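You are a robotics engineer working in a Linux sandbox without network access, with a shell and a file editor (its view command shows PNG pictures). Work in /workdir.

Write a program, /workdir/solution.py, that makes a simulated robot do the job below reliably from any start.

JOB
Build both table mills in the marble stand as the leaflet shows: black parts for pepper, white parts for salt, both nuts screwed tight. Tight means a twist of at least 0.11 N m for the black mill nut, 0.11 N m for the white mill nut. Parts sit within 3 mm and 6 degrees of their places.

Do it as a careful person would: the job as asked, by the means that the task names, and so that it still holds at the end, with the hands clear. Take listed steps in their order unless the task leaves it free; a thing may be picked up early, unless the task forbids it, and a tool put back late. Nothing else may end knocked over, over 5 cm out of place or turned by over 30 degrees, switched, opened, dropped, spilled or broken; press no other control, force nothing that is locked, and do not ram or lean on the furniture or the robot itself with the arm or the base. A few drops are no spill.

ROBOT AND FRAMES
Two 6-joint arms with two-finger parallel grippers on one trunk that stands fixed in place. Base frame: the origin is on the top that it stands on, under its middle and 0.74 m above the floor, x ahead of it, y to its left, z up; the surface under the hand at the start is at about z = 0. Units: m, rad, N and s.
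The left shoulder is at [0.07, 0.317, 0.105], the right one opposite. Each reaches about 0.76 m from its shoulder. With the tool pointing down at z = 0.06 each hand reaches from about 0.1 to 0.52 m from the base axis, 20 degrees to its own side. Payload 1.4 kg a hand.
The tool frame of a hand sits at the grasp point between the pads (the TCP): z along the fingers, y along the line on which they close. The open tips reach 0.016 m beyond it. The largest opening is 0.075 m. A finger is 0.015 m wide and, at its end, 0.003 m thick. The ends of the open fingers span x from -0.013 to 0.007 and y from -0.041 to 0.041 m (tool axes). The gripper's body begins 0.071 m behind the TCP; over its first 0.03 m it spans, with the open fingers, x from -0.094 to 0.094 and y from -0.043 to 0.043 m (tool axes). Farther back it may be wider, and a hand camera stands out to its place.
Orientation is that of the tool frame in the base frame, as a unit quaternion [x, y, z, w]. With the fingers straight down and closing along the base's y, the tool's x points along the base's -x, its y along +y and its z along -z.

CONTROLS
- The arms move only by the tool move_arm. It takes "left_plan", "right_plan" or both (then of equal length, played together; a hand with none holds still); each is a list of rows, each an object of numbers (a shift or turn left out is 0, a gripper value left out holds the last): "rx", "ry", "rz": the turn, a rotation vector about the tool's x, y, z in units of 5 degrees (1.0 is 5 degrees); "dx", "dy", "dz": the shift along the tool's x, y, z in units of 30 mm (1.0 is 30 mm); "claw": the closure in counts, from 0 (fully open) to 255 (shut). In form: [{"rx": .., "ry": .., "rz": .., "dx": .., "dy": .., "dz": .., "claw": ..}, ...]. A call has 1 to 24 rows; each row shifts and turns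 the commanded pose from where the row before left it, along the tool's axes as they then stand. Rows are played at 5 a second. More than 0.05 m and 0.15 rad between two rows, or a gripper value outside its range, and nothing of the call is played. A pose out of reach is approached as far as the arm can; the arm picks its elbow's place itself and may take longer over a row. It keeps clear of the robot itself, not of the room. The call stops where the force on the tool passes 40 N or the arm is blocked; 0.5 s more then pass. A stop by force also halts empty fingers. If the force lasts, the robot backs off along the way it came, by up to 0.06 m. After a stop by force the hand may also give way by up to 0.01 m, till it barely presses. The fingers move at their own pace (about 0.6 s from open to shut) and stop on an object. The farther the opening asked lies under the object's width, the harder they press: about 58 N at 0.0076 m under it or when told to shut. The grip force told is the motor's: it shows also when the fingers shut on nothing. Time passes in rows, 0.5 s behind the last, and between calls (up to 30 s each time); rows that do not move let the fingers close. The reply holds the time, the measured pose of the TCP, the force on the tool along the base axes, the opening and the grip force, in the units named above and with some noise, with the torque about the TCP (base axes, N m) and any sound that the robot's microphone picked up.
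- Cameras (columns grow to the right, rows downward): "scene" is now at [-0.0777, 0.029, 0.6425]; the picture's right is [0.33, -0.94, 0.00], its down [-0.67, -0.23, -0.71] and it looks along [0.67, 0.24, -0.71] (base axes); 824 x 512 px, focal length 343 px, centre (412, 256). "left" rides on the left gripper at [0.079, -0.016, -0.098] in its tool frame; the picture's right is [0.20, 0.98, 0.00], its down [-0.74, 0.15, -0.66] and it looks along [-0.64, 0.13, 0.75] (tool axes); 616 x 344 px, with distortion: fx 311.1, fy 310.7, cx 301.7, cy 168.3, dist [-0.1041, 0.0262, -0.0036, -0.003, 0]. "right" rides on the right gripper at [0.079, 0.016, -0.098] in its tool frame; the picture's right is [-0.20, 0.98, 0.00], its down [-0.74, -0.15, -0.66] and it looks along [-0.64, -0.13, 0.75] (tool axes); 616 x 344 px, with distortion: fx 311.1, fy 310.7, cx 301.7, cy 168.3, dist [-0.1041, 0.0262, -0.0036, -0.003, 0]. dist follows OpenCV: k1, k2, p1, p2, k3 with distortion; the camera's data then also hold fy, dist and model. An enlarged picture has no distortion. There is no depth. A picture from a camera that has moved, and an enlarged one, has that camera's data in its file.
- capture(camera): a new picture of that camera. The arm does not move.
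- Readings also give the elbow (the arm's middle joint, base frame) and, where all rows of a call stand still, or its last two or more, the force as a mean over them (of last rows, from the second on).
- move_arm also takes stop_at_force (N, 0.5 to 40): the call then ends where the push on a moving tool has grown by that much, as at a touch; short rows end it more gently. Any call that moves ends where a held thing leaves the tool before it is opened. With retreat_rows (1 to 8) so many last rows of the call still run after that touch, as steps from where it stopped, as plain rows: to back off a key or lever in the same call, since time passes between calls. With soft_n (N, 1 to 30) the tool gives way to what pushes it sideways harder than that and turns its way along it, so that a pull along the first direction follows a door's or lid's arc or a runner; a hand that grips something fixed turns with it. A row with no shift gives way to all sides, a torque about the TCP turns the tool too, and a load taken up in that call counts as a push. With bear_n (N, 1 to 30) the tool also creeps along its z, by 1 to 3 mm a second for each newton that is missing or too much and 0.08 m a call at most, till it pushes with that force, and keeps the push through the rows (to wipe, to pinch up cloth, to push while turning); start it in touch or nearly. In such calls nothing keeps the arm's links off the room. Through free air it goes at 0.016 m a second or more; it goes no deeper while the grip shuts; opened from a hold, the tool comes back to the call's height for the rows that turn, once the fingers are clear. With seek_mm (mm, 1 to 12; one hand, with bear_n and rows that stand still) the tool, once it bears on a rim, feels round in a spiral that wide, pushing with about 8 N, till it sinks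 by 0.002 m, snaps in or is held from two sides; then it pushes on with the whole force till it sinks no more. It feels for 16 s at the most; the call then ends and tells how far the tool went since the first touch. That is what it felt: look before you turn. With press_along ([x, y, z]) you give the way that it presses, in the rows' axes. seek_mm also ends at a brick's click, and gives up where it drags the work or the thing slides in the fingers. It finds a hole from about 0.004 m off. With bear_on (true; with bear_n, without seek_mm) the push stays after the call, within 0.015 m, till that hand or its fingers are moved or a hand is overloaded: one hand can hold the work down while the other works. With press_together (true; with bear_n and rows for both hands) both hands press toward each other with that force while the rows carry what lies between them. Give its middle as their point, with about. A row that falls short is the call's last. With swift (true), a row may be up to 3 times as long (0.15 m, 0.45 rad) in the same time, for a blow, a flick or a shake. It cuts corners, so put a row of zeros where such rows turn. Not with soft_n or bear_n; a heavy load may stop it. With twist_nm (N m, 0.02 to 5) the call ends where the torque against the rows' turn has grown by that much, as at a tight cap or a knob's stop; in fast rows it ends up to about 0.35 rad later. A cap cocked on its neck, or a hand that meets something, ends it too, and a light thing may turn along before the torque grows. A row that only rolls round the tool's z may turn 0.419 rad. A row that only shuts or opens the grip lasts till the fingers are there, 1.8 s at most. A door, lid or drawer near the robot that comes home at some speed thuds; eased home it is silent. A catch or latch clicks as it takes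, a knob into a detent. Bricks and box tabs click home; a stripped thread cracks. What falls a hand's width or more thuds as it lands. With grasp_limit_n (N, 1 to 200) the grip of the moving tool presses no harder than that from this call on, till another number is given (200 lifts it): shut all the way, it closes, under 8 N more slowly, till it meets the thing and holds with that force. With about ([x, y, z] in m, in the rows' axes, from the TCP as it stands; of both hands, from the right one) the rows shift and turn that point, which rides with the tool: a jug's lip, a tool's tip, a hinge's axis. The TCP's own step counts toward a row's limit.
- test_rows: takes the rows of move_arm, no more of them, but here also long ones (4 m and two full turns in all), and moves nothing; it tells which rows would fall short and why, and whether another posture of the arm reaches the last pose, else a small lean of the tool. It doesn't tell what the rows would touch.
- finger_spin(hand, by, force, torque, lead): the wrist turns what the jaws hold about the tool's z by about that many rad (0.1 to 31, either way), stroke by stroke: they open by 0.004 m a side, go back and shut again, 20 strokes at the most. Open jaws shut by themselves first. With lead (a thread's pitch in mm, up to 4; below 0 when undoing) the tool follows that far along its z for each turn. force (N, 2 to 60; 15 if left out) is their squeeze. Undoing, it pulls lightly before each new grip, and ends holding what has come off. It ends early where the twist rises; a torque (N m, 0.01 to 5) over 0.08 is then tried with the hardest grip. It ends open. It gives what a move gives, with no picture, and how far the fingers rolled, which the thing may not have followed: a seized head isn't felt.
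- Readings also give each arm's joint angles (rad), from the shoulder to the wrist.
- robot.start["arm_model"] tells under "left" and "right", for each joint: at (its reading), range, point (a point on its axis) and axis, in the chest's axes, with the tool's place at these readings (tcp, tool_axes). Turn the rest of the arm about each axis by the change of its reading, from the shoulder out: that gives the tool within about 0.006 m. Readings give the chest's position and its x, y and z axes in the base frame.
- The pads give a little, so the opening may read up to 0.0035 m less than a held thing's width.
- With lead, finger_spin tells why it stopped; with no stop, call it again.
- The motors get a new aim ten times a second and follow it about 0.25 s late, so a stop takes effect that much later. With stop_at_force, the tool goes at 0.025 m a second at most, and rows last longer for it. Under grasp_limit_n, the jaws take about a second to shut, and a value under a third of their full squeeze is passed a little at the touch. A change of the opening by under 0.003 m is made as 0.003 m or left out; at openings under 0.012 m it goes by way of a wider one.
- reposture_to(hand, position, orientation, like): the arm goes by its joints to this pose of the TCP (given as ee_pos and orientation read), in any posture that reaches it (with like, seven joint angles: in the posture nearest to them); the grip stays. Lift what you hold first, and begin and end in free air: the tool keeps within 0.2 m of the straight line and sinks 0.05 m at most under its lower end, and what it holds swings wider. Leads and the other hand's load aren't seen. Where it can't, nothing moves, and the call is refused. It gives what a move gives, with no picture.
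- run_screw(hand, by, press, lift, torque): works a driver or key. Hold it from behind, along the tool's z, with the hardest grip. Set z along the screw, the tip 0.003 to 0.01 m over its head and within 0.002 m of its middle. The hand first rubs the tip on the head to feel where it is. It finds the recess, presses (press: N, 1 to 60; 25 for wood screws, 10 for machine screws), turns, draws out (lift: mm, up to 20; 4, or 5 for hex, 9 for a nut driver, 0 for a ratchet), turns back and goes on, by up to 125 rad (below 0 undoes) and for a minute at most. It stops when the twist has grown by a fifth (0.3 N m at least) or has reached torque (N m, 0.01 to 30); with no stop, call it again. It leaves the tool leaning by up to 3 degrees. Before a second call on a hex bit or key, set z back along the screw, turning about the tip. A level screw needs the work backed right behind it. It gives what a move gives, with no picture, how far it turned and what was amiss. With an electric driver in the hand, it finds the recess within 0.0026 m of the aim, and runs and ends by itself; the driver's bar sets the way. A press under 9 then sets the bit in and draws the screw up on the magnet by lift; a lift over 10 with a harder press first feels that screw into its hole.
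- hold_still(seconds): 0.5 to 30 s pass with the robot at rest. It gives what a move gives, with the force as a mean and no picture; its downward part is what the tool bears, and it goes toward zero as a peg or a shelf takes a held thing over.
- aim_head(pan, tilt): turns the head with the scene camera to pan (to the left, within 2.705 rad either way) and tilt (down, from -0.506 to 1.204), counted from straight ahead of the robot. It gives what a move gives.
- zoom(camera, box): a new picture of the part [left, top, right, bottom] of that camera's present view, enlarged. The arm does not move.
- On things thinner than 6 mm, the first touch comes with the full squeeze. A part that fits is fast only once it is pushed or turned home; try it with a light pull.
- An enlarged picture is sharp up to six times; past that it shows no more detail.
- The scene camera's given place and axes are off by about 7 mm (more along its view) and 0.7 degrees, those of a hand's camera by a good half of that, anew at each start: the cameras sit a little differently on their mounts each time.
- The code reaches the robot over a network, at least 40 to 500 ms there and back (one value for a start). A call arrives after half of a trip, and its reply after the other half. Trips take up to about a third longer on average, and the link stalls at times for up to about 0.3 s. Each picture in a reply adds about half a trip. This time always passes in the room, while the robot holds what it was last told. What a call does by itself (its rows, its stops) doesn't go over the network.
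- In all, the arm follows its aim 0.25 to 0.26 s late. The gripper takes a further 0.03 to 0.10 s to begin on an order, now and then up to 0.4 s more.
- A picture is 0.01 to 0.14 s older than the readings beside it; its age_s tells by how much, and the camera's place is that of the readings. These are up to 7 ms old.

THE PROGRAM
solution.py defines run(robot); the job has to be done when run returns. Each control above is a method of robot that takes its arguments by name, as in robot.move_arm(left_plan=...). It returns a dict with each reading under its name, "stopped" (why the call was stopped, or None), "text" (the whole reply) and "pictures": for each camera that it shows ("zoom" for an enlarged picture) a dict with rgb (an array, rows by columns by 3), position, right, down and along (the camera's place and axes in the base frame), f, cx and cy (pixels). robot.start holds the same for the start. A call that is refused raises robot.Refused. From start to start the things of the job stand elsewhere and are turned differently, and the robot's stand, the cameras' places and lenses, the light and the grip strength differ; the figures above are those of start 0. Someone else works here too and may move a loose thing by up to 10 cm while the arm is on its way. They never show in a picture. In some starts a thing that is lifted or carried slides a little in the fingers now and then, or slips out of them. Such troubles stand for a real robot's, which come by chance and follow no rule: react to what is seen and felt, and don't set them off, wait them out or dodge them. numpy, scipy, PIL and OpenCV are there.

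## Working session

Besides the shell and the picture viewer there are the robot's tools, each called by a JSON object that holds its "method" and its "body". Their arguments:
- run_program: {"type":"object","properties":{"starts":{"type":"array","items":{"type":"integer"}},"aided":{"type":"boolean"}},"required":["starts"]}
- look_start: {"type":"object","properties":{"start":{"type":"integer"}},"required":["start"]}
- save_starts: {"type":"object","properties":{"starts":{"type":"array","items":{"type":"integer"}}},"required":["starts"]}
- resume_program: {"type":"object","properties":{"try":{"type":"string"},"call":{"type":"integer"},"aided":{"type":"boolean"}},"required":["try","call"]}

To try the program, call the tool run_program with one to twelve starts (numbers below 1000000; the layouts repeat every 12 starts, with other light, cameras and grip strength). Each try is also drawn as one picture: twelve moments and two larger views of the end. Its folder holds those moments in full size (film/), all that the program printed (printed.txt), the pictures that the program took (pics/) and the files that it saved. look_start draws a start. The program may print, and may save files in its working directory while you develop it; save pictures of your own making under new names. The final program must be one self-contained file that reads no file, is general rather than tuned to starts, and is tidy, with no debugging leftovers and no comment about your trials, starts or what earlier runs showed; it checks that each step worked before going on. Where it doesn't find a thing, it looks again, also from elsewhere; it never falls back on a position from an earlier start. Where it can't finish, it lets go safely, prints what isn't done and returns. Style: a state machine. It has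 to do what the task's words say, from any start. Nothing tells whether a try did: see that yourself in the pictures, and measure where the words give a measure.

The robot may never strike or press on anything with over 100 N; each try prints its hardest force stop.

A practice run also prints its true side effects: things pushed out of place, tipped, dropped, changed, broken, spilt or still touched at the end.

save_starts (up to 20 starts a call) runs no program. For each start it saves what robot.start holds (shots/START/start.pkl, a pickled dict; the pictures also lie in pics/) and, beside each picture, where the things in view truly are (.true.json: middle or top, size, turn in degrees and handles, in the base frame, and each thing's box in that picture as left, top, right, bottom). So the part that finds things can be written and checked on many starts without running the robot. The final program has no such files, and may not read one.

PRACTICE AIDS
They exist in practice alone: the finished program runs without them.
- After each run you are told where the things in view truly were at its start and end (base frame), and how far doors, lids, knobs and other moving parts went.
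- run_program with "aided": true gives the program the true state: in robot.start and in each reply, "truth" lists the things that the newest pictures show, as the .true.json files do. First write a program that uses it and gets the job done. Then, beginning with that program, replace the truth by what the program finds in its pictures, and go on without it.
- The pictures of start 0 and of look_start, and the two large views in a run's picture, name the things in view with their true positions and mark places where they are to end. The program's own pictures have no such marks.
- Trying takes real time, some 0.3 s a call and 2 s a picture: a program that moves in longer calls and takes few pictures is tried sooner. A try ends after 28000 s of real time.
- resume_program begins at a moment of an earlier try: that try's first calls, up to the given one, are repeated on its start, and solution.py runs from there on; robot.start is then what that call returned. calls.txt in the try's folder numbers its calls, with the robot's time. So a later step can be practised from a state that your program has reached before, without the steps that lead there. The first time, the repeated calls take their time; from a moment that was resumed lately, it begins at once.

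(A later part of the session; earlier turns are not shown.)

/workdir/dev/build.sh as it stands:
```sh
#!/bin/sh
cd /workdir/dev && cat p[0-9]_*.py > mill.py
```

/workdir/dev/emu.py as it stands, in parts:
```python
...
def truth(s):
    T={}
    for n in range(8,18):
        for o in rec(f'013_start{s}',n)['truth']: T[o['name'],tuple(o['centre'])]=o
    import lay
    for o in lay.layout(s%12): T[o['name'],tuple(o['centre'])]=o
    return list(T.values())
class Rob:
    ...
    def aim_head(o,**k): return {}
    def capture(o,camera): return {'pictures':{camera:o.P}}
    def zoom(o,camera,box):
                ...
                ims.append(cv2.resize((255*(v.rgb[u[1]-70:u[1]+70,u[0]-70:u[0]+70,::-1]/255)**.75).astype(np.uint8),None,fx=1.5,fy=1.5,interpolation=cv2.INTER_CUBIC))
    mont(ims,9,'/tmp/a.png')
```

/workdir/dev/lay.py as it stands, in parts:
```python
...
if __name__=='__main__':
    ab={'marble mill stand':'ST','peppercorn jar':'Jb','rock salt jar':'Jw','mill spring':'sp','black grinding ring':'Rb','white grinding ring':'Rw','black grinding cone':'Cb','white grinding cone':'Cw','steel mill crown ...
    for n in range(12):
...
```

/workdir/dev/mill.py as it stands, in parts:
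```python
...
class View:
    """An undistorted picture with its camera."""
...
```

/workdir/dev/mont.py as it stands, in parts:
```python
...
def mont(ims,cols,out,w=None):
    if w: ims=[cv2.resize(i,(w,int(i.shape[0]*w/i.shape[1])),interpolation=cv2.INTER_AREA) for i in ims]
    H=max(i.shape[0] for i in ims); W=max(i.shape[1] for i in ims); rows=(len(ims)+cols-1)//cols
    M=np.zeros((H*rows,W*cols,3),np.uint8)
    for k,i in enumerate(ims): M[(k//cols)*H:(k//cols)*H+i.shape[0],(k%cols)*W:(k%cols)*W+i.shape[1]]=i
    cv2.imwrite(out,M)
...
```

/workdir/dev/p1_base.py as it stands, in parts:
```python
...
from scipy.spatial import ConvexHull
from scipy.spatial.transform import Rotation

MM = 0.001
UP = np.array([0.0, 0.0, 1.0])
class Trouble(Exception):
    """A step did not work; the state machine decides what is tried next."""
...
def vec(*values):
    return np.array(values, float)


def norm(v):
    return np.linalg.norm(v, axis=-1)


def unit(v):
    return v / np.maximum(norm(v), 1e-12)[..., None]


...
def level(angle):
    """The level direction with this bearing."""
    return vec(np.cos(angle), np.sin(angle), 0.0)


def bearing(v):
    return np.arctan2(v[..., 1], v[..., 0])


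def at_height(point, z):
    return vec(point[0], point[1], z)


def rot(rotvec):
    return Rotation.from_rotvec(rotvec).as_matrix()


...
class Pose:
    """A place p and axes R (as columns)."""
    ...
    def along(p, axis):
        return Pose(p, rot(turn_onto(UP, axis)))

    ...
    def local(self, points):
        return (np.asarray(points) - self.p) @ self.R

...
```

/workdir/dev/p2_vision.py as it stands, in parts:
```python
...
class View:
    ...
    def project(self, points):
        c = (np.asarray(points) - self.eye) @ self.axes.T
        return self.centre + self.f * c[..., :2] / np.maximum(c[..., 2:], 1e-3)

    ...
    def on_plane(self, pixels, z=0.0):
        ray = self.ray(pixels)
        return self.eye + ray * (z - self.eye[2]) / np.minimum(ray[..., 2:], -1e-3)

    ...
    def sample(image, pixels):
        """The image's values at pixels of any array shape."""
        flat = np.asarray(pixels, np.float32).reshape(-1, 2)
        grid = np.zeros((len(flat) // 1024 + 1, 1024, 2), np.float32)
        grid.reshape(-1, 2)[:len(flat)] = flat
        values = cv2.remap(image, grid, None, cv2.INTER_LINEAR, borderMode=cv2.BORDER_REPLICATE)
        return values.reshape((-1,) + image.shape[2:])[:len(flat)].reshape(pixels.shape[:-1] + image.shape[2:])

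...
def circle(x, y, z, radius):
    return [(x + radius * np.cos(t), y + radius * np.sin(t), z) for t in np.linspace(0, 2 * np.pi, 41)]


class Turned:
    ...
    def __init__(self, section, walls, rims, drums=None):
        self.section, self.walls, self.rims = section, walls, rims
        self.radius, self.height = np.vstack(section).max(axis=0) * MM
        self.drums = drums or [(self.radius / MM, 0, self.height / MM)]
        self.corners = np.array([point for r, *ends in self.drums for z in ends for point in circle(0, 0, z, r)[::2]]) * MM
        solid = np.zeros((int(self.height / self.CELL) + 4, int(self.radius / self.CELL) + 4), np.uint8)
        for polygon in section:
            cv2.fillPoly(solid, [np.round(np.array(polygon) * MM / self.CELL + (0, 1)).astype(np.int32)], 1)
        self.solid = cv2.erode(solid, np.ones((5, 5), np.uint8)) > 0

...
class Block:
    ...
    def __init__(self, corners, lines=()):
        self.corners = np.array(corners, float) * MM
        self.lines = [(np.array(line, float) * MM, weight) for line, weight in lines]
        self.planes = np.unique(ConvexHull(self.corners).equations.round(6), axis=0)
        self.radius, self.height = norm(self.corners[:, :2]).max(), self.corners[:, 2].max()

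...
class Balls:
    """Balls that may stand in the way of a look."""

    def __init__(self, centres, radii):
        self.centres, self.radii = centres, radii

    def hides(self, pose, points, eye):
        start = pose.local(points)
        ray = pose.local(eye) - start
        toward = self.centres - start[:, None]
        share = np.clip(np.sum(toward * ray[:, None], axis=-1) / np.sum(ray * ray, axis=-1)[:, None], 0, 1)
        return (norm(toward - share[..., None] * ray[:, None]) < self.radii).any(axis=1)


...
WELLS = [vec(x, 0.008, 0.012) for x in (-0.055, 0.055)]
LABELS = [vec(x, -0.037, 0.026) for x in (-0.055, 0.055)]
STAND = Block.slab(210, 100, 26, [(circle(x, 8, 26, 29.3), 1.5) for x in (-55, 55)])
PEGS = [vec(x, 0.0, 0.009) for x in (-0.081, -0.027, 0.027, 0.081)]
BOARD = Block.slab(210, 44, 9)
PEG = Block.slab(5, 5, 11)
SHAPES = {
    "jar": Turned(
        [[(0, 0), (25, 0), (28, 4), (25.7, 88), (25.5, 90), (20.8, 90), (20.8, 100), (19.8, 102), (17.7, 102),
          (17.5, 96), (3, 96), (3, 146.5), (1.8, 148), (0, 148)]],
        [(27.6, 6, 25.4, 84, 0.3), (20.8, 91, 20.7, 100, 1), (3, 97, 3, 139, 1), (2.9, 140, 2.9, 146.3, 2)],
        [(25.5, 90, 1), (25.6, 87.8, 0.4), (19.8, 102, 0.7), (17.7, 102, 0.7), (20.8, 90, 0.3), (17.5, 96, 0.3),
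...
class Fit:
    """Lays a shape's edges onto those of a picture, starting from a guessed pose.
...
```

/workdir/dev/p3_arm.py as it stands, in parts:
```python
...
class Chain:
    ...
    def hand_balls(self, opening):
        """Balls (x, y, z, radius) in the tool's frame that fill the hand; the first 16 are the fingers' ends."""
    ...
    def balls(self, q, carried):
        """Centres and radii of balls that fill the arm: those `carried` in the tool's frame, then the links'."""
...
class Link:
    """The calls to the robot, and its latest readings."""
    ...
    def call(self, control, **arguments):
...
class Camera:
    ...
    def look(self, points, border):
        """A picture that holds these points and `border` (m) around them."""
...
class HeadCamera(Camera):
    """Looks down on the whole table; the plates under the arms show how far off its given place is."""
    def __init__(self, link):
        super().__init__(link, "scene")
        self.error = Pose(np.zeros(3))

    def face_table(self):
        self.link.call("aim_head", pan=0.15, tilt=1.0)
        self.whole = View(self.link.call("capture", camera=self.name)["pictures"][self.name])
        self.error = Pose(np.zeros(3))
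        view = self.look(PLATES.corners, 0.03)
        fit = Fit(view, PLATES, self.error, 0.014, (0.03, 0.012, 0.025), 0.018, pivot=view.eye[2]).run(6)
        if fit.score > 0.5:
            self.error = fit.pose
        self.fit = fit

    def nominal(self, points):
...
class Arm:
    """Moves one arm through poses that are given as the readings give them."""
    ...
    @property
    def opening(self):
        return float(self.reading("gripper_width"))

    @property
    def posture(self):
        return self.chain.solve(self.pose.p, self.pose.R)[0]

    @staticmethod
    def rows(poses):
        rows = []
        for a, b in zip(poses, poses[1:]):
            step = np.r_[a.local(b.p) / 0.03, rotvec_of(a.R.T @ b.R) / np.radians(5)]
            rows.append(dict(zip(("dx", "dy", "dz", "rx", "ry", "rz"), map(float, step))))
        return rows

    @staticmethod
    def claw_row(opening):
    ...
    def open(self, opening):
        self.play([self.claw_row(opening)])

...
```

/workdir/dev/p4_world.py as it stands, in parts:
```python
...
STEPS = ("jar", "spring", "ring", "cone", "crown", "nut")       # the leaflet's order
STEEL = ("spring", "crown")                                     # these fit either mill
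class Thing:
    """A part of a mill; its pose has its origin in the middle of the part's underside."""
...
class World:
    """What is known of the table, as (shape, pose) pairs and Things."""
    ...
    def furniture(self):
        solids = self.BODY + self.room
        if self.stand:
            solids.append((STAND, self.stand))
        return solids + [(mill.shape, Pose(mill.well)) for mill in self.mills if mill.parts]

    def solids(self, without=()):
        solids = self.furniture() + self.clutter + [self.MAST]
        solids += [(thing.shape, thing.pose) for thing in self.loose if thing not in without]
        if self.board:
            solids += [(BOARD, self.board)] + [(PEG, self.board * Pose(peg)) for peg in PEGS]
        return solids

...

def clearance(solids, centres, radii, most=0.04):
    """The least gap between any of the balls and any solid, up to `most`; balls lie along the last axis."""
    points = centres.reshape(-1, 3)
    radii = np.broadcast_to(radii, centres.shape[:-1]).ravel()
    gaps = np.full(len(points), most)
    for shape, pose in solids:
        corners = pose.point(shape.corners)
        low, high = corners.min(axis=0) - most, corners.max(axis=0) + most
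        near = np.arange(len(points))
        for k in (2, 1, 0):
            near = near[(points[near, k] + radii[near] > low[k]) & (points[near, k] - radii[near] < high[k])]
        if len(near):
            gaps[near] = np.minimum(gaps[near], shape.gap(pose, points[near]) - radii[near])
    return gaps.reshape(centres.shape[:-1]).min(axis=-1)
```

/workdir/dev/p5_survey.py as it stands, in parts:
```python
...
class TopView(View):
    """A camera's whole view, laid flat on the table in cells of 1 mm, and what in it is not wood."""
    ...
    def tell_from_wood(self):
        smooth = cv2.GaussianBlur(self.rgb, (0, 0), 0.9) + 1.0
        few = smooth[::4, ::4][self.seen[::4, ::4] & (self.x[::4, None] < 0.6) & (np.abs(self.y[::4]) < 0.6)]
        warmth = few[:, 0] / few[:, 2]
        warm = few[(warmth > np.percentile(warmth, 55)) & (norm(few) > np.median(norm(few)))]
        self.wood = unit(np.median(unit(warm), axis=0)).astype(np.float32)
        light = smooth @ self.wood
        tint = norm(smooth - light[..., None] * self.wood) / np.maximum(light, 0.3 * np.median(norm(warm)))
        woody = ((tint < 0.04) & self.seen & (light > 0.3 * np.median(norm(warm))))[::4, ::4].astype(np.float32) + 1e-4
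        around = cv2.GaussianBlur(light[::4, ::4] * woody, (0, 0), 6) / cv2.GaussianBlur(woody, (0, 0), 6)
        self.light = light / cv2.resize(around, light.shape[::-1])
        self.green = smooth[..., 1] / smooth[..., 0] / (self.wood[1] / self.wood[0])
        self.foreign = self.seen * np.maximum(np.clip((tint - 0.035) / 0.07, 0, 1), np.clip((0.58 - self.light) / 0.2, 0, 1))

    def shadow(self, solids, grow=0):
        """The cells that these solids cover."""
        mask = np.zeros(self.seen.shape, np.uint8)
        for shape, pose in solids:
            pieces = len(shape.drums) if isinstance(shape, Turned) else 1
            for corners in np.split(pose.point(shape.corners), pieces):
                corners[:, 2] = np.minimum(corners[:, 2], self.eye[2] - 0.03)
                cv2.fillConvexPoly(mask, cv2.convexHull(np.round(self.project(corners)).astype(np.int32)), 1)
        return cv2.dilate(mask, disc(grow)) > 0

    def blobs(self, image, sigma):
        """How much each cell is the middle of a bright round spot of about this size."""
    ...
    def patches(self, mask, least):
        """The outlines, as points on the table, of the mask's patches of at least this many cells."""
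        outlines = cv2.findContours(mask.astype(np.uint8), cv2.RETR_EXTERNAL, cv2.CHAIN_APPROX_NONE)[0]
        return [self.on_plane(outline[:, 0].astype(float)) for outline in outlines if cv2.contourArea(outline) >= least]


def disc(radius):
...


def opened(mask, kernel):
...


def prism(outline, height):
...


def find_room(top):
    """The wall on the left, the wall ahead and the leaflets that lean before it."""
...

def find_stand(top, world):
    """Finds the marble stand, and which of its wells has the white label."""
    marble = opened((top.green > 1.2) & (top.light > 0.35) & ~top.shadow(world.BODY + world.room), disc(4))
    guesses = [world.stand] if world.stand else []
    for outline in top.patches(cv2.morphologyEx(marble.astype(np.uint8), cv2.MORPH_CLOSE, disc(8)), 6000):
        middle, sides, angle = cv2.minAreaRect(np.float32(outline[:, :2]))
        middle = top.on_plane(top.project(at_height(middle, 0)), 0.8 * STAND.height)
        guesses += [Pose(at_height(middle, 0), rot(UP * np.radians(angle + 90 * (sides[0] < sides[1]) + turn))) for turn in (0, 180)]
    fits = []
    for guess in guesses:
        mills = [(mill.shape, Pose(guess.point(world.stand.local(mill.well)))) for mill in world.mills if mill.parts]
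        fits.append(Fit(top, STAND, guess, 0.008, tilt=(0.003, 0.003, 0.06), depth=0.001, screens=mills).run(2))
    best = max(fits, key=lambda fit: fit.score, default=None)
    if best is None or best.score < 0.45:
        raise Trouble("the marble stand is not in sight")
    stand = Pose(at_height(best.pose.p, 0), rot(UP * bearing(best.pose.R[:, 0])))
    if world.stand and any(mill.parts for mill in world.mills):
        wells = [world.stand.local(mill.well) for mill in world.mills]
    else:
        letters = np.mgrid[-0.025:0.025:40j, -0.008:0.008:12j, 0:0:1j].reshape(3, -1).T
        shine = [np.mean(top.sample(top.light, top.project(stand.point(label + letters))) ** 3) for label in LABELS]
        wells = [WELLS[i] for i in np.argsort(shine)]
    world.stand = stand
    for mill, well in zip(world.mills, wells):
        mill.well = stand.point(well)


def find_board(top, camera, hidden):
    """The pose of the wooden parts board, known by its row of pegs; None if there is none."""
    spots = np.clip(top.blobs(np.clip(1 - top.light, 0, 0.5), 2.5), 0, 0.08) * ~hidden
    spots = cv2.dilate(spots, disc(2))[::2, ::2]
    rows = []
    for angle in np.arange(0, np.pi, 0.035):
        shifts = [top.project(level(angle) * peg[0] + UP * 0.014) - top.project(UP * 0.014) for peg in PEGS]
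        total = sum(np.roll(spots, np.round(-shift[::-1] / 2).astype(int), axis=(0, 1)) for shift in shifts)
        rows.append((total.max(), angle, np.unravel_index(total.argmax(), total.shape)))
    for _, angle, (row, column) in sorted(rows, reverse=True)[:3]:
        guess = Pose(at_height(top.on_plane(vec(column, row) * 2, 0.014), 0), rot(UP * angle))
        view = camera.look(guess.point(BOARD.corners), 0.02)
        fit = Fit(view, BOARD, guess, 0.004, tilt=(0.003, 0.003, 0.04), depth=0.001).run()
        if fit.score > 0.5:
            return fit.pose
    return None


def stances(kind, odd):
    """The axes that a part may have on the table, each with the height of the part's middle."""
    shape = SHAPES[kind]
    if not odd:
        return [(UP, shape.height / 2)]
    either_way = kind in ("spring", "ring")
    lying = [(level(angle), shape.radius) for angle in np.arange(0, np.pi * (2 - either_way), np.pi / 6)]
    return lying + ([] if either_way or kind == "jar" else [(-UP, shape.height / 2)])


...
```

```bash
cd /workdir/dev; python - <<'E'
s=open('p2_vision.py').read()
s=s.replace('''        self.corners = np.array([point for r, *ends in self.drums for z in ends for point in circle(0, 0, z, r)[::2]]) * MM
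''','''        self.hulls = np.array([circle(0, 0, z0, r)[::2] + circle(0, 0, z1, r)[::2] for r, z0, z1 in self.drums]) * MM
        self.corners = self.hulls.reshape(-1, 3)
''')
s=s.replace('''        self.corners = np.array(corners, float) * MM
''','''        self.corners = np.array(corners, float) * MM
        self.hulls = self.corners[None]
''')
s=s.replace('''    def __init__(self, centres, radii):
        self.centres, self.radii = centres, radii
''','''    AROUND = unit(np.array([way for way in itertools.product((-1.0, 0.0, 1.0), repeat=3) if any(way)]))

    def __init__(self, centres, radii):
        self.centres, self.radii = centres, radii
        self.hulls = centres[:, None] + radii[:, None, None] * self.AROUND
        self.corners = self.hulls.reshape(-1, 3)

    def gap(self, pose, points):
        return (cdist(pose.local(points), self.centres) - self.radii).min(axis=1)
''')
s=s.replace('"""Balls that may stand in the way of a look."""','"""A solid made of balls."""')
open('p2_vision.py','w').write(s)
s=open('p1_base.py').read()
s=s.replace("from scipy.spatial.transform","from scipy.spatial.distance import cdist\nfrom scipy.spatial.transform")
open('p1_base.py','w').write(s)
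s=open('p3_arm.py').read()
s=s.replace('''    @staticmethod
    def rows(poses):''','''    def body(self, shrink=1.0):
        """The arm as it stands, as a (shape, pose) pair."""
        centres, radii = self.chain.balls(self.posture, self.chain.hand_balls(self.opening))
        return Balls(centres, radii * shrink), Pose(np.zeros(3))

    @staticmethod
    def rows(poses):''')
s=s.replace("        self.fit = fit\n","")
open('p3_arm.py','w').write(s)

s=open('p5_survey.py').read()
s=s.replace('''            pieces = len(shape.drums) if isinstance(shape, Turned) else 1
            for corners in np.split(pose.point(shape.corners), pieces):
''','''            for corners in pose.point(shape.hulls):
''')
s=s.replace('''        self.green = smooth[..., 1] / smooth[..., 0] / (self.wood[1] / self.wood[0])
''','''        self.green = smooth[..., 1] / smooth[..., 0] / (self.wood[1] / self.wood[0])
        self.red = self.seen & (self.green < 0.6) & (self.light > 0.3)
''')
a=s.index('def find_stand'); b=s.index('def find_board')
s=s[:a]+'''def find_stand(top, world):
    """Finds the marble stand, and which of its wells has the white label."""
    marble = opened((top.green > 1.2) & (top.light > 0.35) & top.seen & ~top.shadow(world.BODY + world.room), disc(4))
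    guesses = [world.stand] if world.stand else []
    for outline in top.patches(cv2.morphologyEx(marble.astype(np.uint8), cv2.MORPH_CLOSE, disc(8)), 5000):
        middle, sides, angle = cv2.minAreaRect(np.float32(outline[:, :2]))
        middle = at_height(top.on_plane(top.project(at_height(middle, 0)), 0.8 * STAND.height), 0)
        guesses += [Pose(middle, rot(UP * np.radians(angle + 90 * (sides[0] < sides[1]) + turn))) for turn in (0, 180)]
    letters = np.mgrid[-0.025:0.025:40j, -0.008:0.008:12j, 0:0:1j].reshape(3, -1).T
    built = [mill for mill in world.mills if mill.parts]
    found = []
    for guess in guesses:
        mills = [(mill.shape, Pose(guess.point(world.stand.local(mill.well)))) for mill in built]
        fit = Fit(top, STAND, guess, 0.008, tilt=(0.002, 0.002, 0.06), depth=0.0003, screens=mills).run()
        ink = [top.sample(top.light, top.project(fit.pose.point(label + letters))) for label in LABELS]
        found.append((fit.score + min(0.2, max(np.std(shade) / np.median(shade) for shade in ink)), fit.pose, ink))
    score, pose, ink = max(found, key=lambda entry: entry[0], default=(0.0, None, None))
    if score < 0.7:
        raise Trouble("the marble stand is not in sight")
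    if built:
        wells = [world.stand.local(mill.well) for mill in world.mills]
    else:
        wells = [WELLS[i] for i in np.argsort([np.mean((shade / np.median(shade)) ** 3) for shade in ink])]
    world.stand = Pose(at_height(pose.p, 0), rot(UP * bearing(pose.R[:, 0])))
    for mill, well in zip(world.mills, wells):
        mill.well = world.stand.point(well)


'''+s[b:]
a=s.index('def stances')
s=s[:a]+'''def stances(kind, lying):
    """The axes that a part may have on the table, each with the height of the part's middle."""
    shape = SHAPES[kind]
    either_way = kind in ("spring", "ring")
    if lying:
        return [(level(angle), shape.radius) for angle in np.arange(0, np.pi * (2 - either_way), np.pi / 6)]
    return [(axis, shape.height / 2) for axis in ([UP] if either_way or kind == "jar" else [UP, -UP])]


class Spot:
    """A round patch in a top view that may be a part."""

    KINDS = {19: ("jar", "crown"), 9: ("ring", "cone", "nut"), 4: ("spring",)}      # by the patch's size in cells

    def __init__(self, top, cell, size, floor):
        self.top, self.cell, self.size, self.floor = top, cell, size, floor
        self.view, self.best = None, None

    def guesses(self, kind, lying):
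        shape = SHAPES[kind]
        marks = {"jar": (0.092, 0.045), "crown": (0.05, 0.025)}.get(kind, (0.6 * shape.height,))
        for (axis, height), mark in itertools.product(stances(kind, lying), marks):
            point = self.top.on_plane(self.cell, self.floor + height + axis[2] * (mark - shape.height / 2))
            yield Pose.along(point - axis * mark, axis)

    def try_out(self, camera, kinds, lying, screens, slack):
        """Fits these kinds of part here, and keeps the best."""
        reach = {4: 0.025, 9: 0.04, 19: 0.1}[self.size]
        for kind in set(kinds) & set(self.KINDS[self.size]):
            self.view = self.view or camera.look(self.top.on_plane(self.cell, self.floor + 0.5 * reach), reach)
            for guess in self.guesses(kind, lying):
                tilt = vec(0.05, 0.05, 0.2) if lying else slack
                fit = Fit(self.view, SHAPES[kind], guess, 0.002 + 0.0006 * self.size, tilt, 0.001 + 0.2 * slack, screens)
                thing = self.judge(kind, fit.run(1 if lying else 2))
                if self.best is None or thing.score > self.best.score:
                    self.best = thing

    def judge(self, kind, fit):
        """Weighs a fit by its edges and by whether the part's body differs from the wood."""
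        shape = SHAPES[kind]
        r, z0, z1 = {"jar": (19, 90, 102), "crown": (22, 48, 50)}.get(kind, (0.75 * shape.radius / MM, 3, shape.height / MM - 1))
        body = np.array([p for z in np.linspace(z0, z1, 5) for share in (0.6, 1) for p in circle(0, 0, z, r * share)[::4]])
        cells = self.top.project(fit.pose.point(body * MM))
        fill = min(1.0, self.top.sample(np.float32(self.top.foreign), cells).mean() / (0.25 if kind in STEEL else 0.55))
        colour = "black" if np.median(self.top.sample(self.top.light, cells)) < 0.62 else "white"
        odd = 0.0 if fit.pose.axis[2] > 0.9 else 0.05
        return Thing(kind, colour, fit.pose, fit.score * fill * min(1.0, fit.share / 0.7) - odd)


class Survey:
    """Finds the loose parts in a camera's top view. `slack` (rad) tells how truly that camera is placed."""

    SURE, LIKELY = 0.72, 0.55

    def __init__(self, camera, top, world, screens, slack):
        self.camera, self.top, self.world, self.slack = camera, top, world, slack
        self.screens = world.furniture() + screens
        self.hidden = top.shadow(self.screens) | ~top.seen
        self.things = []

    def free(self):
        known = [(thing.shape, thing.pose) for thing in self.things] + self.world.pegs()
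        return ~(self.hidden | self.top.shadow(known, 2))

    def spots(self, size):
        """The round patches of this size that nothing explains yet, the clearest first."""
        top, free = self.top, self.free()
        roundness = top.blobs(top.foreign * free, size)
        peaks = (roundness == cv2.dilate(roundness, np.ones((3 * size,) * 2))) & (roundness > (0.05 if size < 9 else 0.12))
        larger = opened((top.foreign > 0.5) & free, disc(int(2.2 * size))) | opened(top.red, disc(4))
        rows, columns = np.nonzero(peaks & ~(cv2.dilate(np.uint8(larger), disc(3)) > 0))
        for i in np.argsort(-roundness[rows, columns]):
            cell = vec(columns[i], rows[i])
            if self.world.within_reach(top.on_plane(cell)) and self.free()[rows[i], columns[i]]:
                yield Spot(top, cell, size, self.world.floor(top.on_plane(cell, 0.015)))

    def run(self, wanted):
        """Looks for standing parts, large ones first; then, while some of `wanted` lack, for lying ones."""
        doubtful = []
        for size, kinds in Spot.KINDS.items():
            for spot in self.spots(size):
                spot.try_out(self.camera, kinds, False, self.screens, self.slack)
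                if spot.best.score > self.SURE:
                    self.things.append(spot.best)
                else:
                    doubtful.append(spot)
        for spot in sorted(doubtful, key=lambda spot: (-spot.size, -spot.best.score)):
            lacking = [kind for kind, _ in less(wanted, self.things)]
            if lacking and self.free()[tuple(spot.cell[::-1].astype(int))]:
                spot.try_out(self.camera, lacking, True, self.screens, self.slack)
                if spot.best.score > self.LIKELY:
                    self.things.append(spot.best)
        self.doubtful = doubtful
        return self.things

    def clutter(self):
        """Blocks that enclose whatever else is on the table; what is broad may also be tall."""
        rest = opened((self.top.foreign > 0.5) & self.free() & ~self.top.shadow(self.screens, 12), disc(5))
        broad = opened(rest, disc(36))
        return [prism(outline[::3], height) for mask, height in ((rest, 0.035), (broad, 0.21))
                for outline in self.top.patches(mask, 150) if self.world.within_reach(outline).any()]
'''
open('p5_survey.py','w').write(s)

s=open('p4_world.py').read()
a=s.index('    def solids(self'); b=s.index('def clearance')
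s=s[:a]+'''    def pegs(self):
        return [(PEG, self.board * Pose(peg)) for peg in PEGS] if self.board else []

    def solids(self, without=()):
        solids = self.furniture() + self.clutter + self.pegs() + [self.MAST] + [(BOARD, self.board)] * bool(self.board)
        return solids + [(thing.shape, thing.pose) for thing in self.loose if thing not in without]

    def floor(self, point):
        """The height of what a part would stand on here."""
        slabs = [(shape, pose) for shape, pose in ((STAND, self.stand), (BOARD, self.board)) if pose]
        return max((shape.height for shape, pose in slabs if shape.gap(pose, at_height(point, 0.004)) < 0), default=0.0)

    @staticmethod
    def within_reach(points):
        return (np.hypot(points[..., 0] - 0.06, np.abs(points[..., 1]) - 0.3) < 0.68) & (points[..., 0] > -0.03)

    def wanted(self):
        """The (kind, colour) of each part that is not built in yet."""
        return [(kind, "steel" if kind in STEEL else mill.colour) for mill in self.mills for kind in STEPS[len(mill.parts):]]


def less(wanted, things):
    """What remains of a list of (kind, colour) when these things are taken from it."""
    rest = list(wanted)
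    for thing in things:
        if (thing.kind, thing.colour) in rest:
            rest.remove((thing.kind, thing.colour))
    return rest


'''+s[b:]
open('p4_world.py','w').write(s)
E
sh build.sh; cat > t8.py <<'E'
from emu import *
import sys
ims=[]
NAME={'peppercorn jar':('jar','black'),'rock salt jar':('jar','white')}
def kc(o):
    n=o['name'].split()
    if o['name'] in NAME: return NAME[o['name']]
    if n[-1] in STEPS and 'thumb' not in n: return n[-1],'steel' if n[-1] in STEEL else n[0]
for s in map(int,sys.argv[1:]):
    t0=time.time(); r=Rob(s); L=Link(r); h=HeadCamera(L); h.face_table(); w=World(); top=TopView(h,3); t1=time.time()
    arms=[Arm(L,'left',1),Arm(L,'right',-1)]
    w.room=find_room(top); find_stand(top,w); t2=time.time()
    sv=Survey(h,top,w,[a.body(.8) for a in arms],.01)
    w.board=find_board(top,h,sv.hidden); t3=time.time()
    T=sv.run(w.wanted()); w.clutter=sv.clutter()
    print(s,'stand',w.stand.p[:2],np.degrees(bearing(w.stand.R[:,0])).round(),'pepper',w.mills[0].well[:2],'board',w.board and w.board.p,r.n,np.diff([t0,t1,t2,t3,time.time()]),'lack',less(w.wanted(),T))
    tr=[o for o in truth(s) if kc(o)]; txt=[]
    for t in T:
        o=min(tr,key=lambda o:norm(t.middle-o['centre'])); d=norm(t.middle-o['centre'])*1000
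        ok=kc(o)==(t.kind,t.colour) and d<15 and abs(np.degrees(np.arccos(t.pose.axis[2]))-o['tilt'])<20
        txt.append(f"{t.kind[:2]}{t.colour[0]}{t.score:.2f}"+('' if ok else f'<<BAD {t.middle} {t.pose.axis} {d:.0f}>>'))
    print('    ',' '.join(txt),'| doubt',[f'{p.best.kind[:2]}{p.best.score:.2f}' for p in sorted(sv.doubtful,key=lambda p:-p.best.score) if p.best not in T][:4],len(sv.doubtful))
    im=np.clip(top.rgb[:,:,::-1]*1.2,0,255).astype(np.uint8); im[sv.hidden]//=2
    if w.board: im[top.shadow([(BOARD,w.board)]),0]=255
    for c,_ in w.clutter: cv2.polylines(im,[cv2.convexHull(top.project(c.corners*[1,1,0]).astype(np.int32))],True,(255,255,0) if c.height<.1 else (255,0,255),2)
    for sp in sv.doubtful: cv2.circle(im,tuple(sp.cell.astype(int)),int(sp.size*1.5),(0,255,255),2)
    for t in T: cv2.putText(im,t.kind,tuple(top.project(t.middle).astype(int)),0,.8,(0,255,0),2)
    ims.append(im[100:900,60:1500])
mont(ims[:6],2,'/tmp/a.png',w=1000)
if ims[6:]: mont(ims[6:],2,'/tmp/b.png',w=1000)
E
python t8.py 12 13 14 15 16 17 18 19 20 21 22 23
```

```text
Traceback (most recent call last):
  File "/workdir/dev/t8.py", line 11, in <module>
    arms=[Arm(L,'left',1),Arm(L,'right',-1)]
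          ~~~^^^^^^^^^^^^
  File "/workdir/dev/mill.py", line 693, in __init__
    self.camera = HandCamera(self)
                  ~~~~~~~~~~^^^^^^
  File "/workdir/dev/mill.py", line 672, in __init__
    super().__init__(arm.link, arm.name)
    ~~~~~~~~~~~~~~~~^^^^^^^^^^^^^^^^^^^^
  File "/workdir/dev/mill.py", line 623, in __init__
    self.whole = View(link.readings["pictures"][name])
                      ~~~~~~~~~~~~~~~~~~~~~~~~~^^^^^^
KeyError: 'left'
```

```bash
cd /workdir/dev; python - <<'E'
s=open('p3_arm.py').read()
s=s.replace('''        self.whole = View(link.readings["pictures"][name])
''','''        self.whole = self.capture()

    def capture(self):
        return View(self.link.call("capture", camera=self.name)["pictures"][self.name])
''')
s=s.replace('''        super().__init__(link, "scene")
        self.error = Pose(np.zeros(3))

    def face_table(self):
        self.link.call("aim_head", pan=0.15, tilt=1.0)
        self.whole = View(self.link.call("capture", camera=self.name)["pictures"][self.name])
        self.error''','''        link.call("aim_head", pan=0.15, tilt=1.0)
        super().__init__(link, "scene")
        self.error''')
s=s.replace('''        self.whole = self.capture()

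    def capture(self):
        return View(self.link.call("capture", camera=self.name)["pictures"][self.name])
''','''        self.whole = View(link.call("capture", camera=name)["pictures"][name])
''')
open('p3_arm.py','w').write(s)
s=open('emu.py').read()
s=s.replace("{camera:o.P}","{camera:o.start['pictures'][camera]}")
open('emu.py','w').write(s)
E
sed -i 's/ h.face_table();//' t8.py; sh build.sh; python t8.py 12 13 14 15 16 17 18 19 20 21 22 23
```

```text
12 stand [0.37 0.29] -86.0 pepper [0.38 0.35] board [0.25 0.34 0.  ] 102 [ 1.46  0.73  0.29 45.09] lack []
     crs0.79 crs0.75 jaw0.84 cow0.86 cob0.85 riw0.95<<BAD [0.59 0.48 0.01] [-0.01 -0.01  1.  ] 19>> nuw0.94 rib0.95 nub0.86 sps0.77 sps0.79 jab0.71 | doubt ['sp0.69', 'sp0.66', 'cr0.66', 'nu0.58'] 80
13 stand [0.32 0.39] -88.0 pepper [0.33 0.33] board [ 0.2   0.39 -0.  ] 99 [ 1.36  0.92  0.29 35.48] lack []
     crs0.82 crs0.84 jab0.85 jaw0.89 cow0.86 cob0.77 nuw0.89 riw0.91<<BAD [0.42 0.48 0.01] [-0.01 -0.    1.  ] 15>> rib0.95 nub0.81 sps0.77 sps0.74 | doubt ['sp0.69', 'sp0.64', 'nu0.56', 'sp0.55'] 76
14 stand [0.31 0.42] -92.0 pepper [0.31 0.37] board [ 0.2   0.39 -0.  ] 114 [ 1.18  0.77  0.29 46.33] lack []
     crs0.81 crs0.82 jaw0.91 cow0.82 cob0.83 nuw0.92 riw0.97 rib0.94 sps0.90 jab0.68 nub0.57<<BAD [ 0.19 -0.41  0.02] [0. 0. 1.] 388>> sps0.65<<BAD [ 0.47 -0.49  0.  ] [ 0. -0.  1.] 562>> | doubt ['nu0.55', 'co0.51', 'ri0.50', 'sp0.50'] 94
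15 stand [0.37 0.3 ] -89.0 pepper [0.38 0.36] board [0.24 0.34 0.  ] 99 [ 1.22  0.74  0.22 36.21] lack []
     crs0.80 crs0.86 jab0.76 jaw0.87 cow0.94 riw0.78 rib0.95 nuw0.92 cob0.89 nub0.83 nub0.73<<BAD [-0.01  0.49  0.  ] [-0. -0. -1.] 164>> sps0.77 sps0.85 | doubt ['nu0.62', 'nu0.62', 'sp0.49', 'sp0.47'] 75
16 stand [0.34 0.27] -91.0 pepper [0.35 0.32] board [ 0.25  0.24 -0.  ] 96 [ 1.12  0.64  0.29 38.86] lack []
     crs0.82 crs0.81 jab0.86 jaw0.86 cow0.86 riw0.98 nub0.83 rib0.93 cob0.86 nuw0.89 sps0.72 nub0.56<<BAD [ 0.24 -0.57  0.  ] [-0.  0.  1.] 372>> sps0.90<<BAD [0.41 0.41 0.01] [0.78 0.63 0.  ] 4>> | doubt ['sp0.69', 'sp0.58', 'nu0.54', 'nu0.49'] 74
17 stand [0.29 0.28] -93.0 pepper [0.3  0.33] board [ 0.2   0.29 -0.  ] 111 [ 1.27  0.86  0.32 42.39] lack []
     crs0.82 crs0.80 jaw0.88 jab0.76 cow0.83 nuw0.86 riw0.92 nub0.78 rib0.90 cob0.84 sps0.82 sps0.81 | doubt ['sp0.57', 'co0.57', 'nu0.57', 'cr0.55'] 88
18 stand [0.4  0.28] 92.0 pepper [0.39 0.23] board [ 0.26  0.18 -0.  ] 87 [ 1.22  0.58  0.29 37.57] lack []
     crs0.88 jaw0.88 jab0.82 crs0.87 cow0.92 cob0.90 nub0.86 riw0.97 nuw0.88 rib0.98 sps0.73 sps0.75 | doubt ['sp0.67', 'sp0.65', 'nu0.63', 'nu0.61'] 64
19 stand [0.3  0.17] -86.0 pepper [0.31 0.11] board [ 0.2   0.14 -0.  ] 81 [ 1.35  0.64  0.32 34.34] lack []
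     crs0.85 crs0.85 jaw0.88 jab0.76 cow0.79 cob0.88 nub0.80 rib0.90 riw0.96 nuw0.87 sps0.78 sps0.82 | doubt ['nu0.50', 'co0.50', 'sp0.47', 'cr0.47'] 58
20 stand [0.41 0.26] -122.0 pepper [0.45 0.3 ] board [0.21 0.17 0.  ] 98 [ 1.11  0.58  0.27 35.66] lack []
     crs0.86 crs0.83 jaw0.91 jab0.77 cow0.88 nuw0.91 rib0.98 nub0.80 riw0.98 cob0.90 sps0.82 nub0.58<<BAD [ 0.24 -0.62  0.  ] [-0.  0.  1.] 334>> sps0.69 | doubt ['sp0.62', 'nu0.55', 'sp0.47', 'sp0.46'] 76
21 stand [0.33 0.27] -87.0 pepper [0.34 0.33] board [ 0.2   0.29 -0.  ] 99 [ 0.99  0.67  0.29 32.98] lack []
     crs0.80 crs0.87 jab0.75 jaw0.88 cow0.86 nuw0.93 nub0.82 cob0.80 rib0.92 cob0.73<<BAD [-0.03  0.49  0.  ] [0. 0. 1.] 268>> sps0.79 sps0.79 nub0.57<<BAD [ 0.19 -0.52  0.  ] [-0.  0.  1.] 438>> riw0.56<<BAD [0.02 0.44 0.01] [ 1.   -0.01  0.05] 218>> | doubt ['nu0.55', 'sp0.51', 'sp0.49', 'sp0.44'] 76
22 stand [0.38 0.3 ] -89.0 pepper [0.39 0.36] board [0.25 0.34 0.  ] 101 [ 1.01  0.63  0.25 31.17] lack []
     crs0.80 crs0.83 jab0.83 jaw0.85 nuw0.87 nub0.83 cow0.87 cob0.89 rib0.92 riw0.95<<BAD [0.52 0.49 0.01] [-0.01 -0.01  1.  ] 18>> nub0.79<<BAD [-0.03 -0.52 -0.  ] [-0. -0. -1.] 629>> sps0.76 sps0.73 | doubt ['nu0.63', 'nu0.62', 'sp0.61', 'sp0.55'] 77
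23 stand [0.39 0.34] -99.0 pepper [0.41 0.39] board [ 0.25  0.34 -0.  ] 96 [ 1.05  0.68  0.26 37.3 ] lack [('ring', 'white')]
     crs0.75 crs0.84 jab0.77 jaw0.87 nub0.85 rib0.98 cow0.85 cob0.87 nuw0.86 sps0.74 sps0.76 rib0.66<<BAD [0.15 0.39 0.01] [-0.01  0.    1.  ] 9>> nub0.60<<BAD [ 0.24 -0.47  0.  ] [-0.  0.  1.] 460>> | doubt ['nu0.60', 'sp0.50', 'sp0.49', 'ri0.48'] 74
```

View /tmp/a.png

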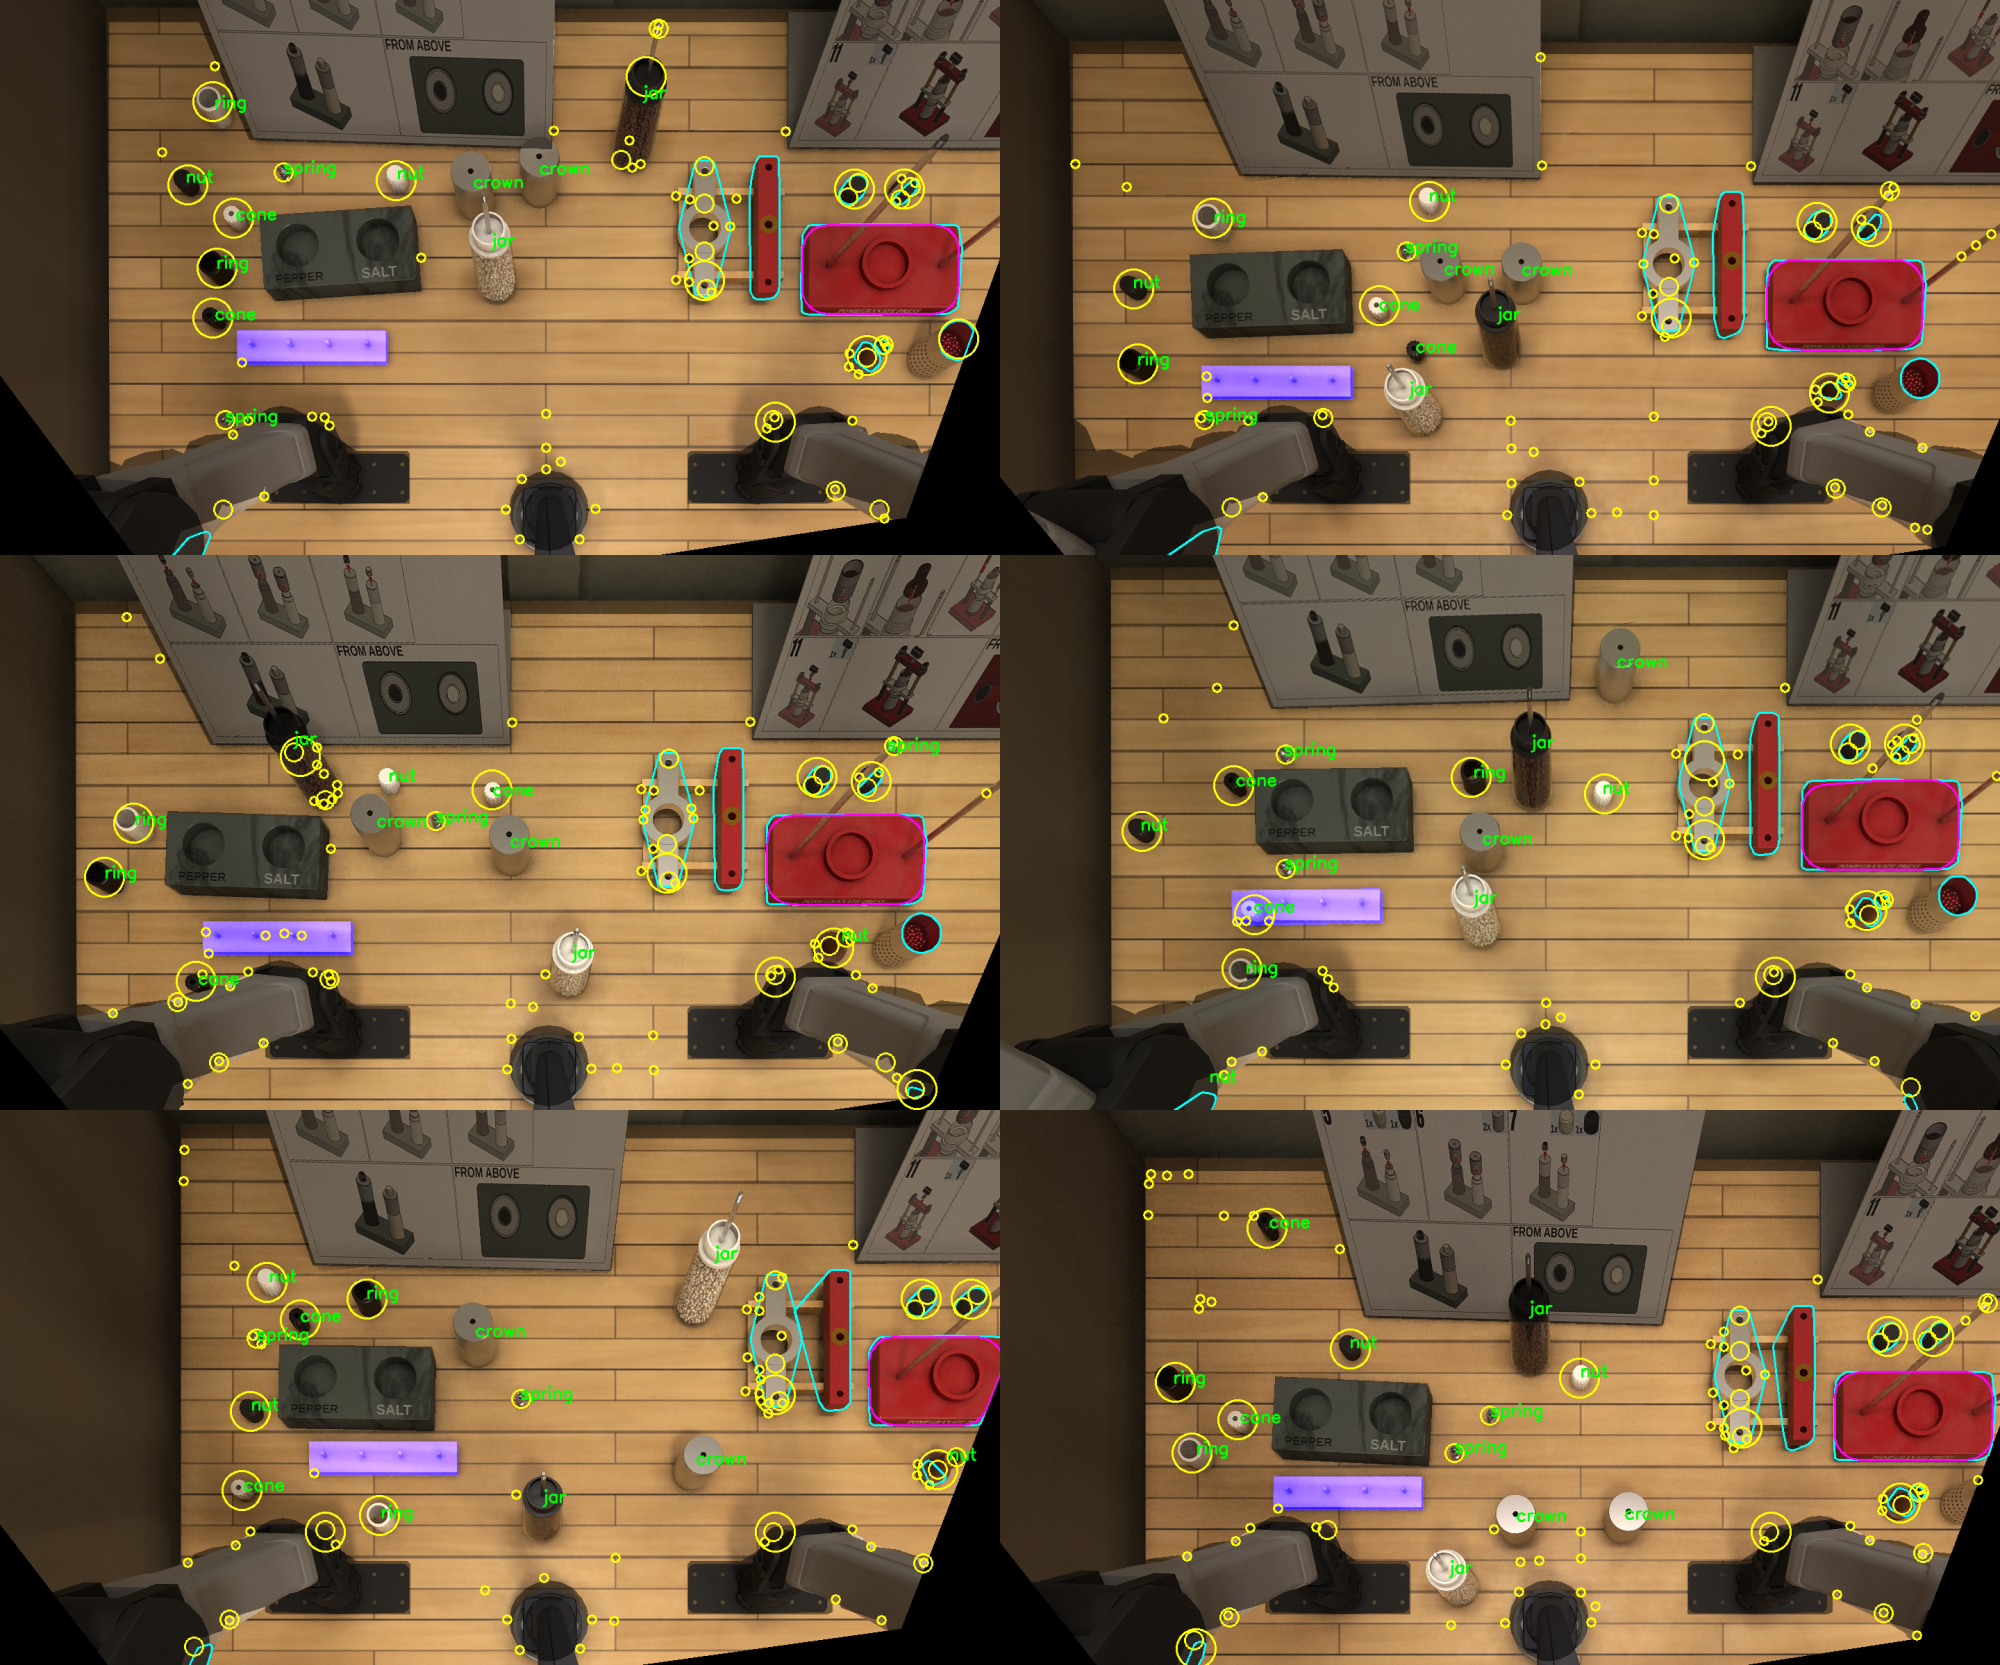

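```bash
cd /workdir/dev; python -m cProfile -s tottime t8.py 12 | head -32
```

```text
12 stand [0.37 0.29] -86.0 pepper [0.38 0.35] board [0.25 0.34 0.  ] 102 [ 1.28  0.7   0.26 40.88] lack []
     crs0.79 crs0.75 jaw0.84 cow0.86 cob0.85 riw0.95<<BAD [0.59 0.48 0.01] [-0.01 -0.01  1.  ] 19>> nuw0.94 rib0.95 nub0.86 sps0.77 sps0.79 jab0.71 | doubt ['sp0.69', 'sp0.66', 'cr0.66', 'nu0.58'] 80
         5742157 function calls (5725869 primitive calls) in 43.677 seconds

   Ordered by: internal time

   ncalls  tottime  percall  cumtime  percall filename:lineno(function)
    11256   12.197    0.001   13.301    0.001 mill.py:236(hides)
   206584    9.360    0.000    9.360    0.000 {method 'reduce' of 'numpy.ufunc' objects}
     5304    2.888    0.001    4.037    0.001 mill.py:156(slopes)
     5628    1.894    0.000    4.233    0.001 mill.py:333(hides)
      297    1.740    0.006    6.811    0.023 mill.py:173(edge_maps)
     5210    1.337    0.000    9.030    0.002 mill.py:183(edge_profiles)
    11022    1.293    0.000    1.293    0.000 {remap}
    64190    0.794    0.000    5.240    0.000 _linalg.py:2623(norm)
      948    0.705    0.001    0.705    0.001 {GaussianBlur}
    13840    0.654    0.000    0.655    0.000 mill.py:129(project)
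    19794    0.575    0.000    1.188    0.000 mill.py:301(hides)
       12    0.501    0.042    0.501    0.042 {morphologyEx}
      579    0.494    0.001   23.872    0.041 mill.py:465(refine)
    34569    0.481    0.000    0.650    0.000 _index_tricks_impl.py:344(__getitem__)
    67774    0.416    0.000    0.416    0.000 {method 'astype' of 'numpy.ndarray' objects}
     2814    0.409    0.000    4.455    0.002 mill.py:248(edges)
      297    0.373    0.001    9.727    0.033 mill.py:444(starts)
      495    0.294    0.001    0.294    0.001 {method 'partition' of 'numpy.ndarray' objects}
     5211    0.280    0.000    0.749    0.000 mill.py:58(rotvec_of)
    78193    0.261    0.000    0.269    0.000 mill.py:92(local)
      388    0.254    0.001    0.254    0.001 {Sobel}
     5962    0.252    0.000    3.675    0.001 mill.py:167(edge_worth)
     5226    0.217    0.000    0.217    0.000 {built-in method scipy.ndimage._nd_image.min_or_max_filter1d}
    20304    0.216    0.000    0.216    0.000 _methods.py:98(_clip)
     2944    0.212    0.000    0.238    0.000 mill.py:196(circle)
```

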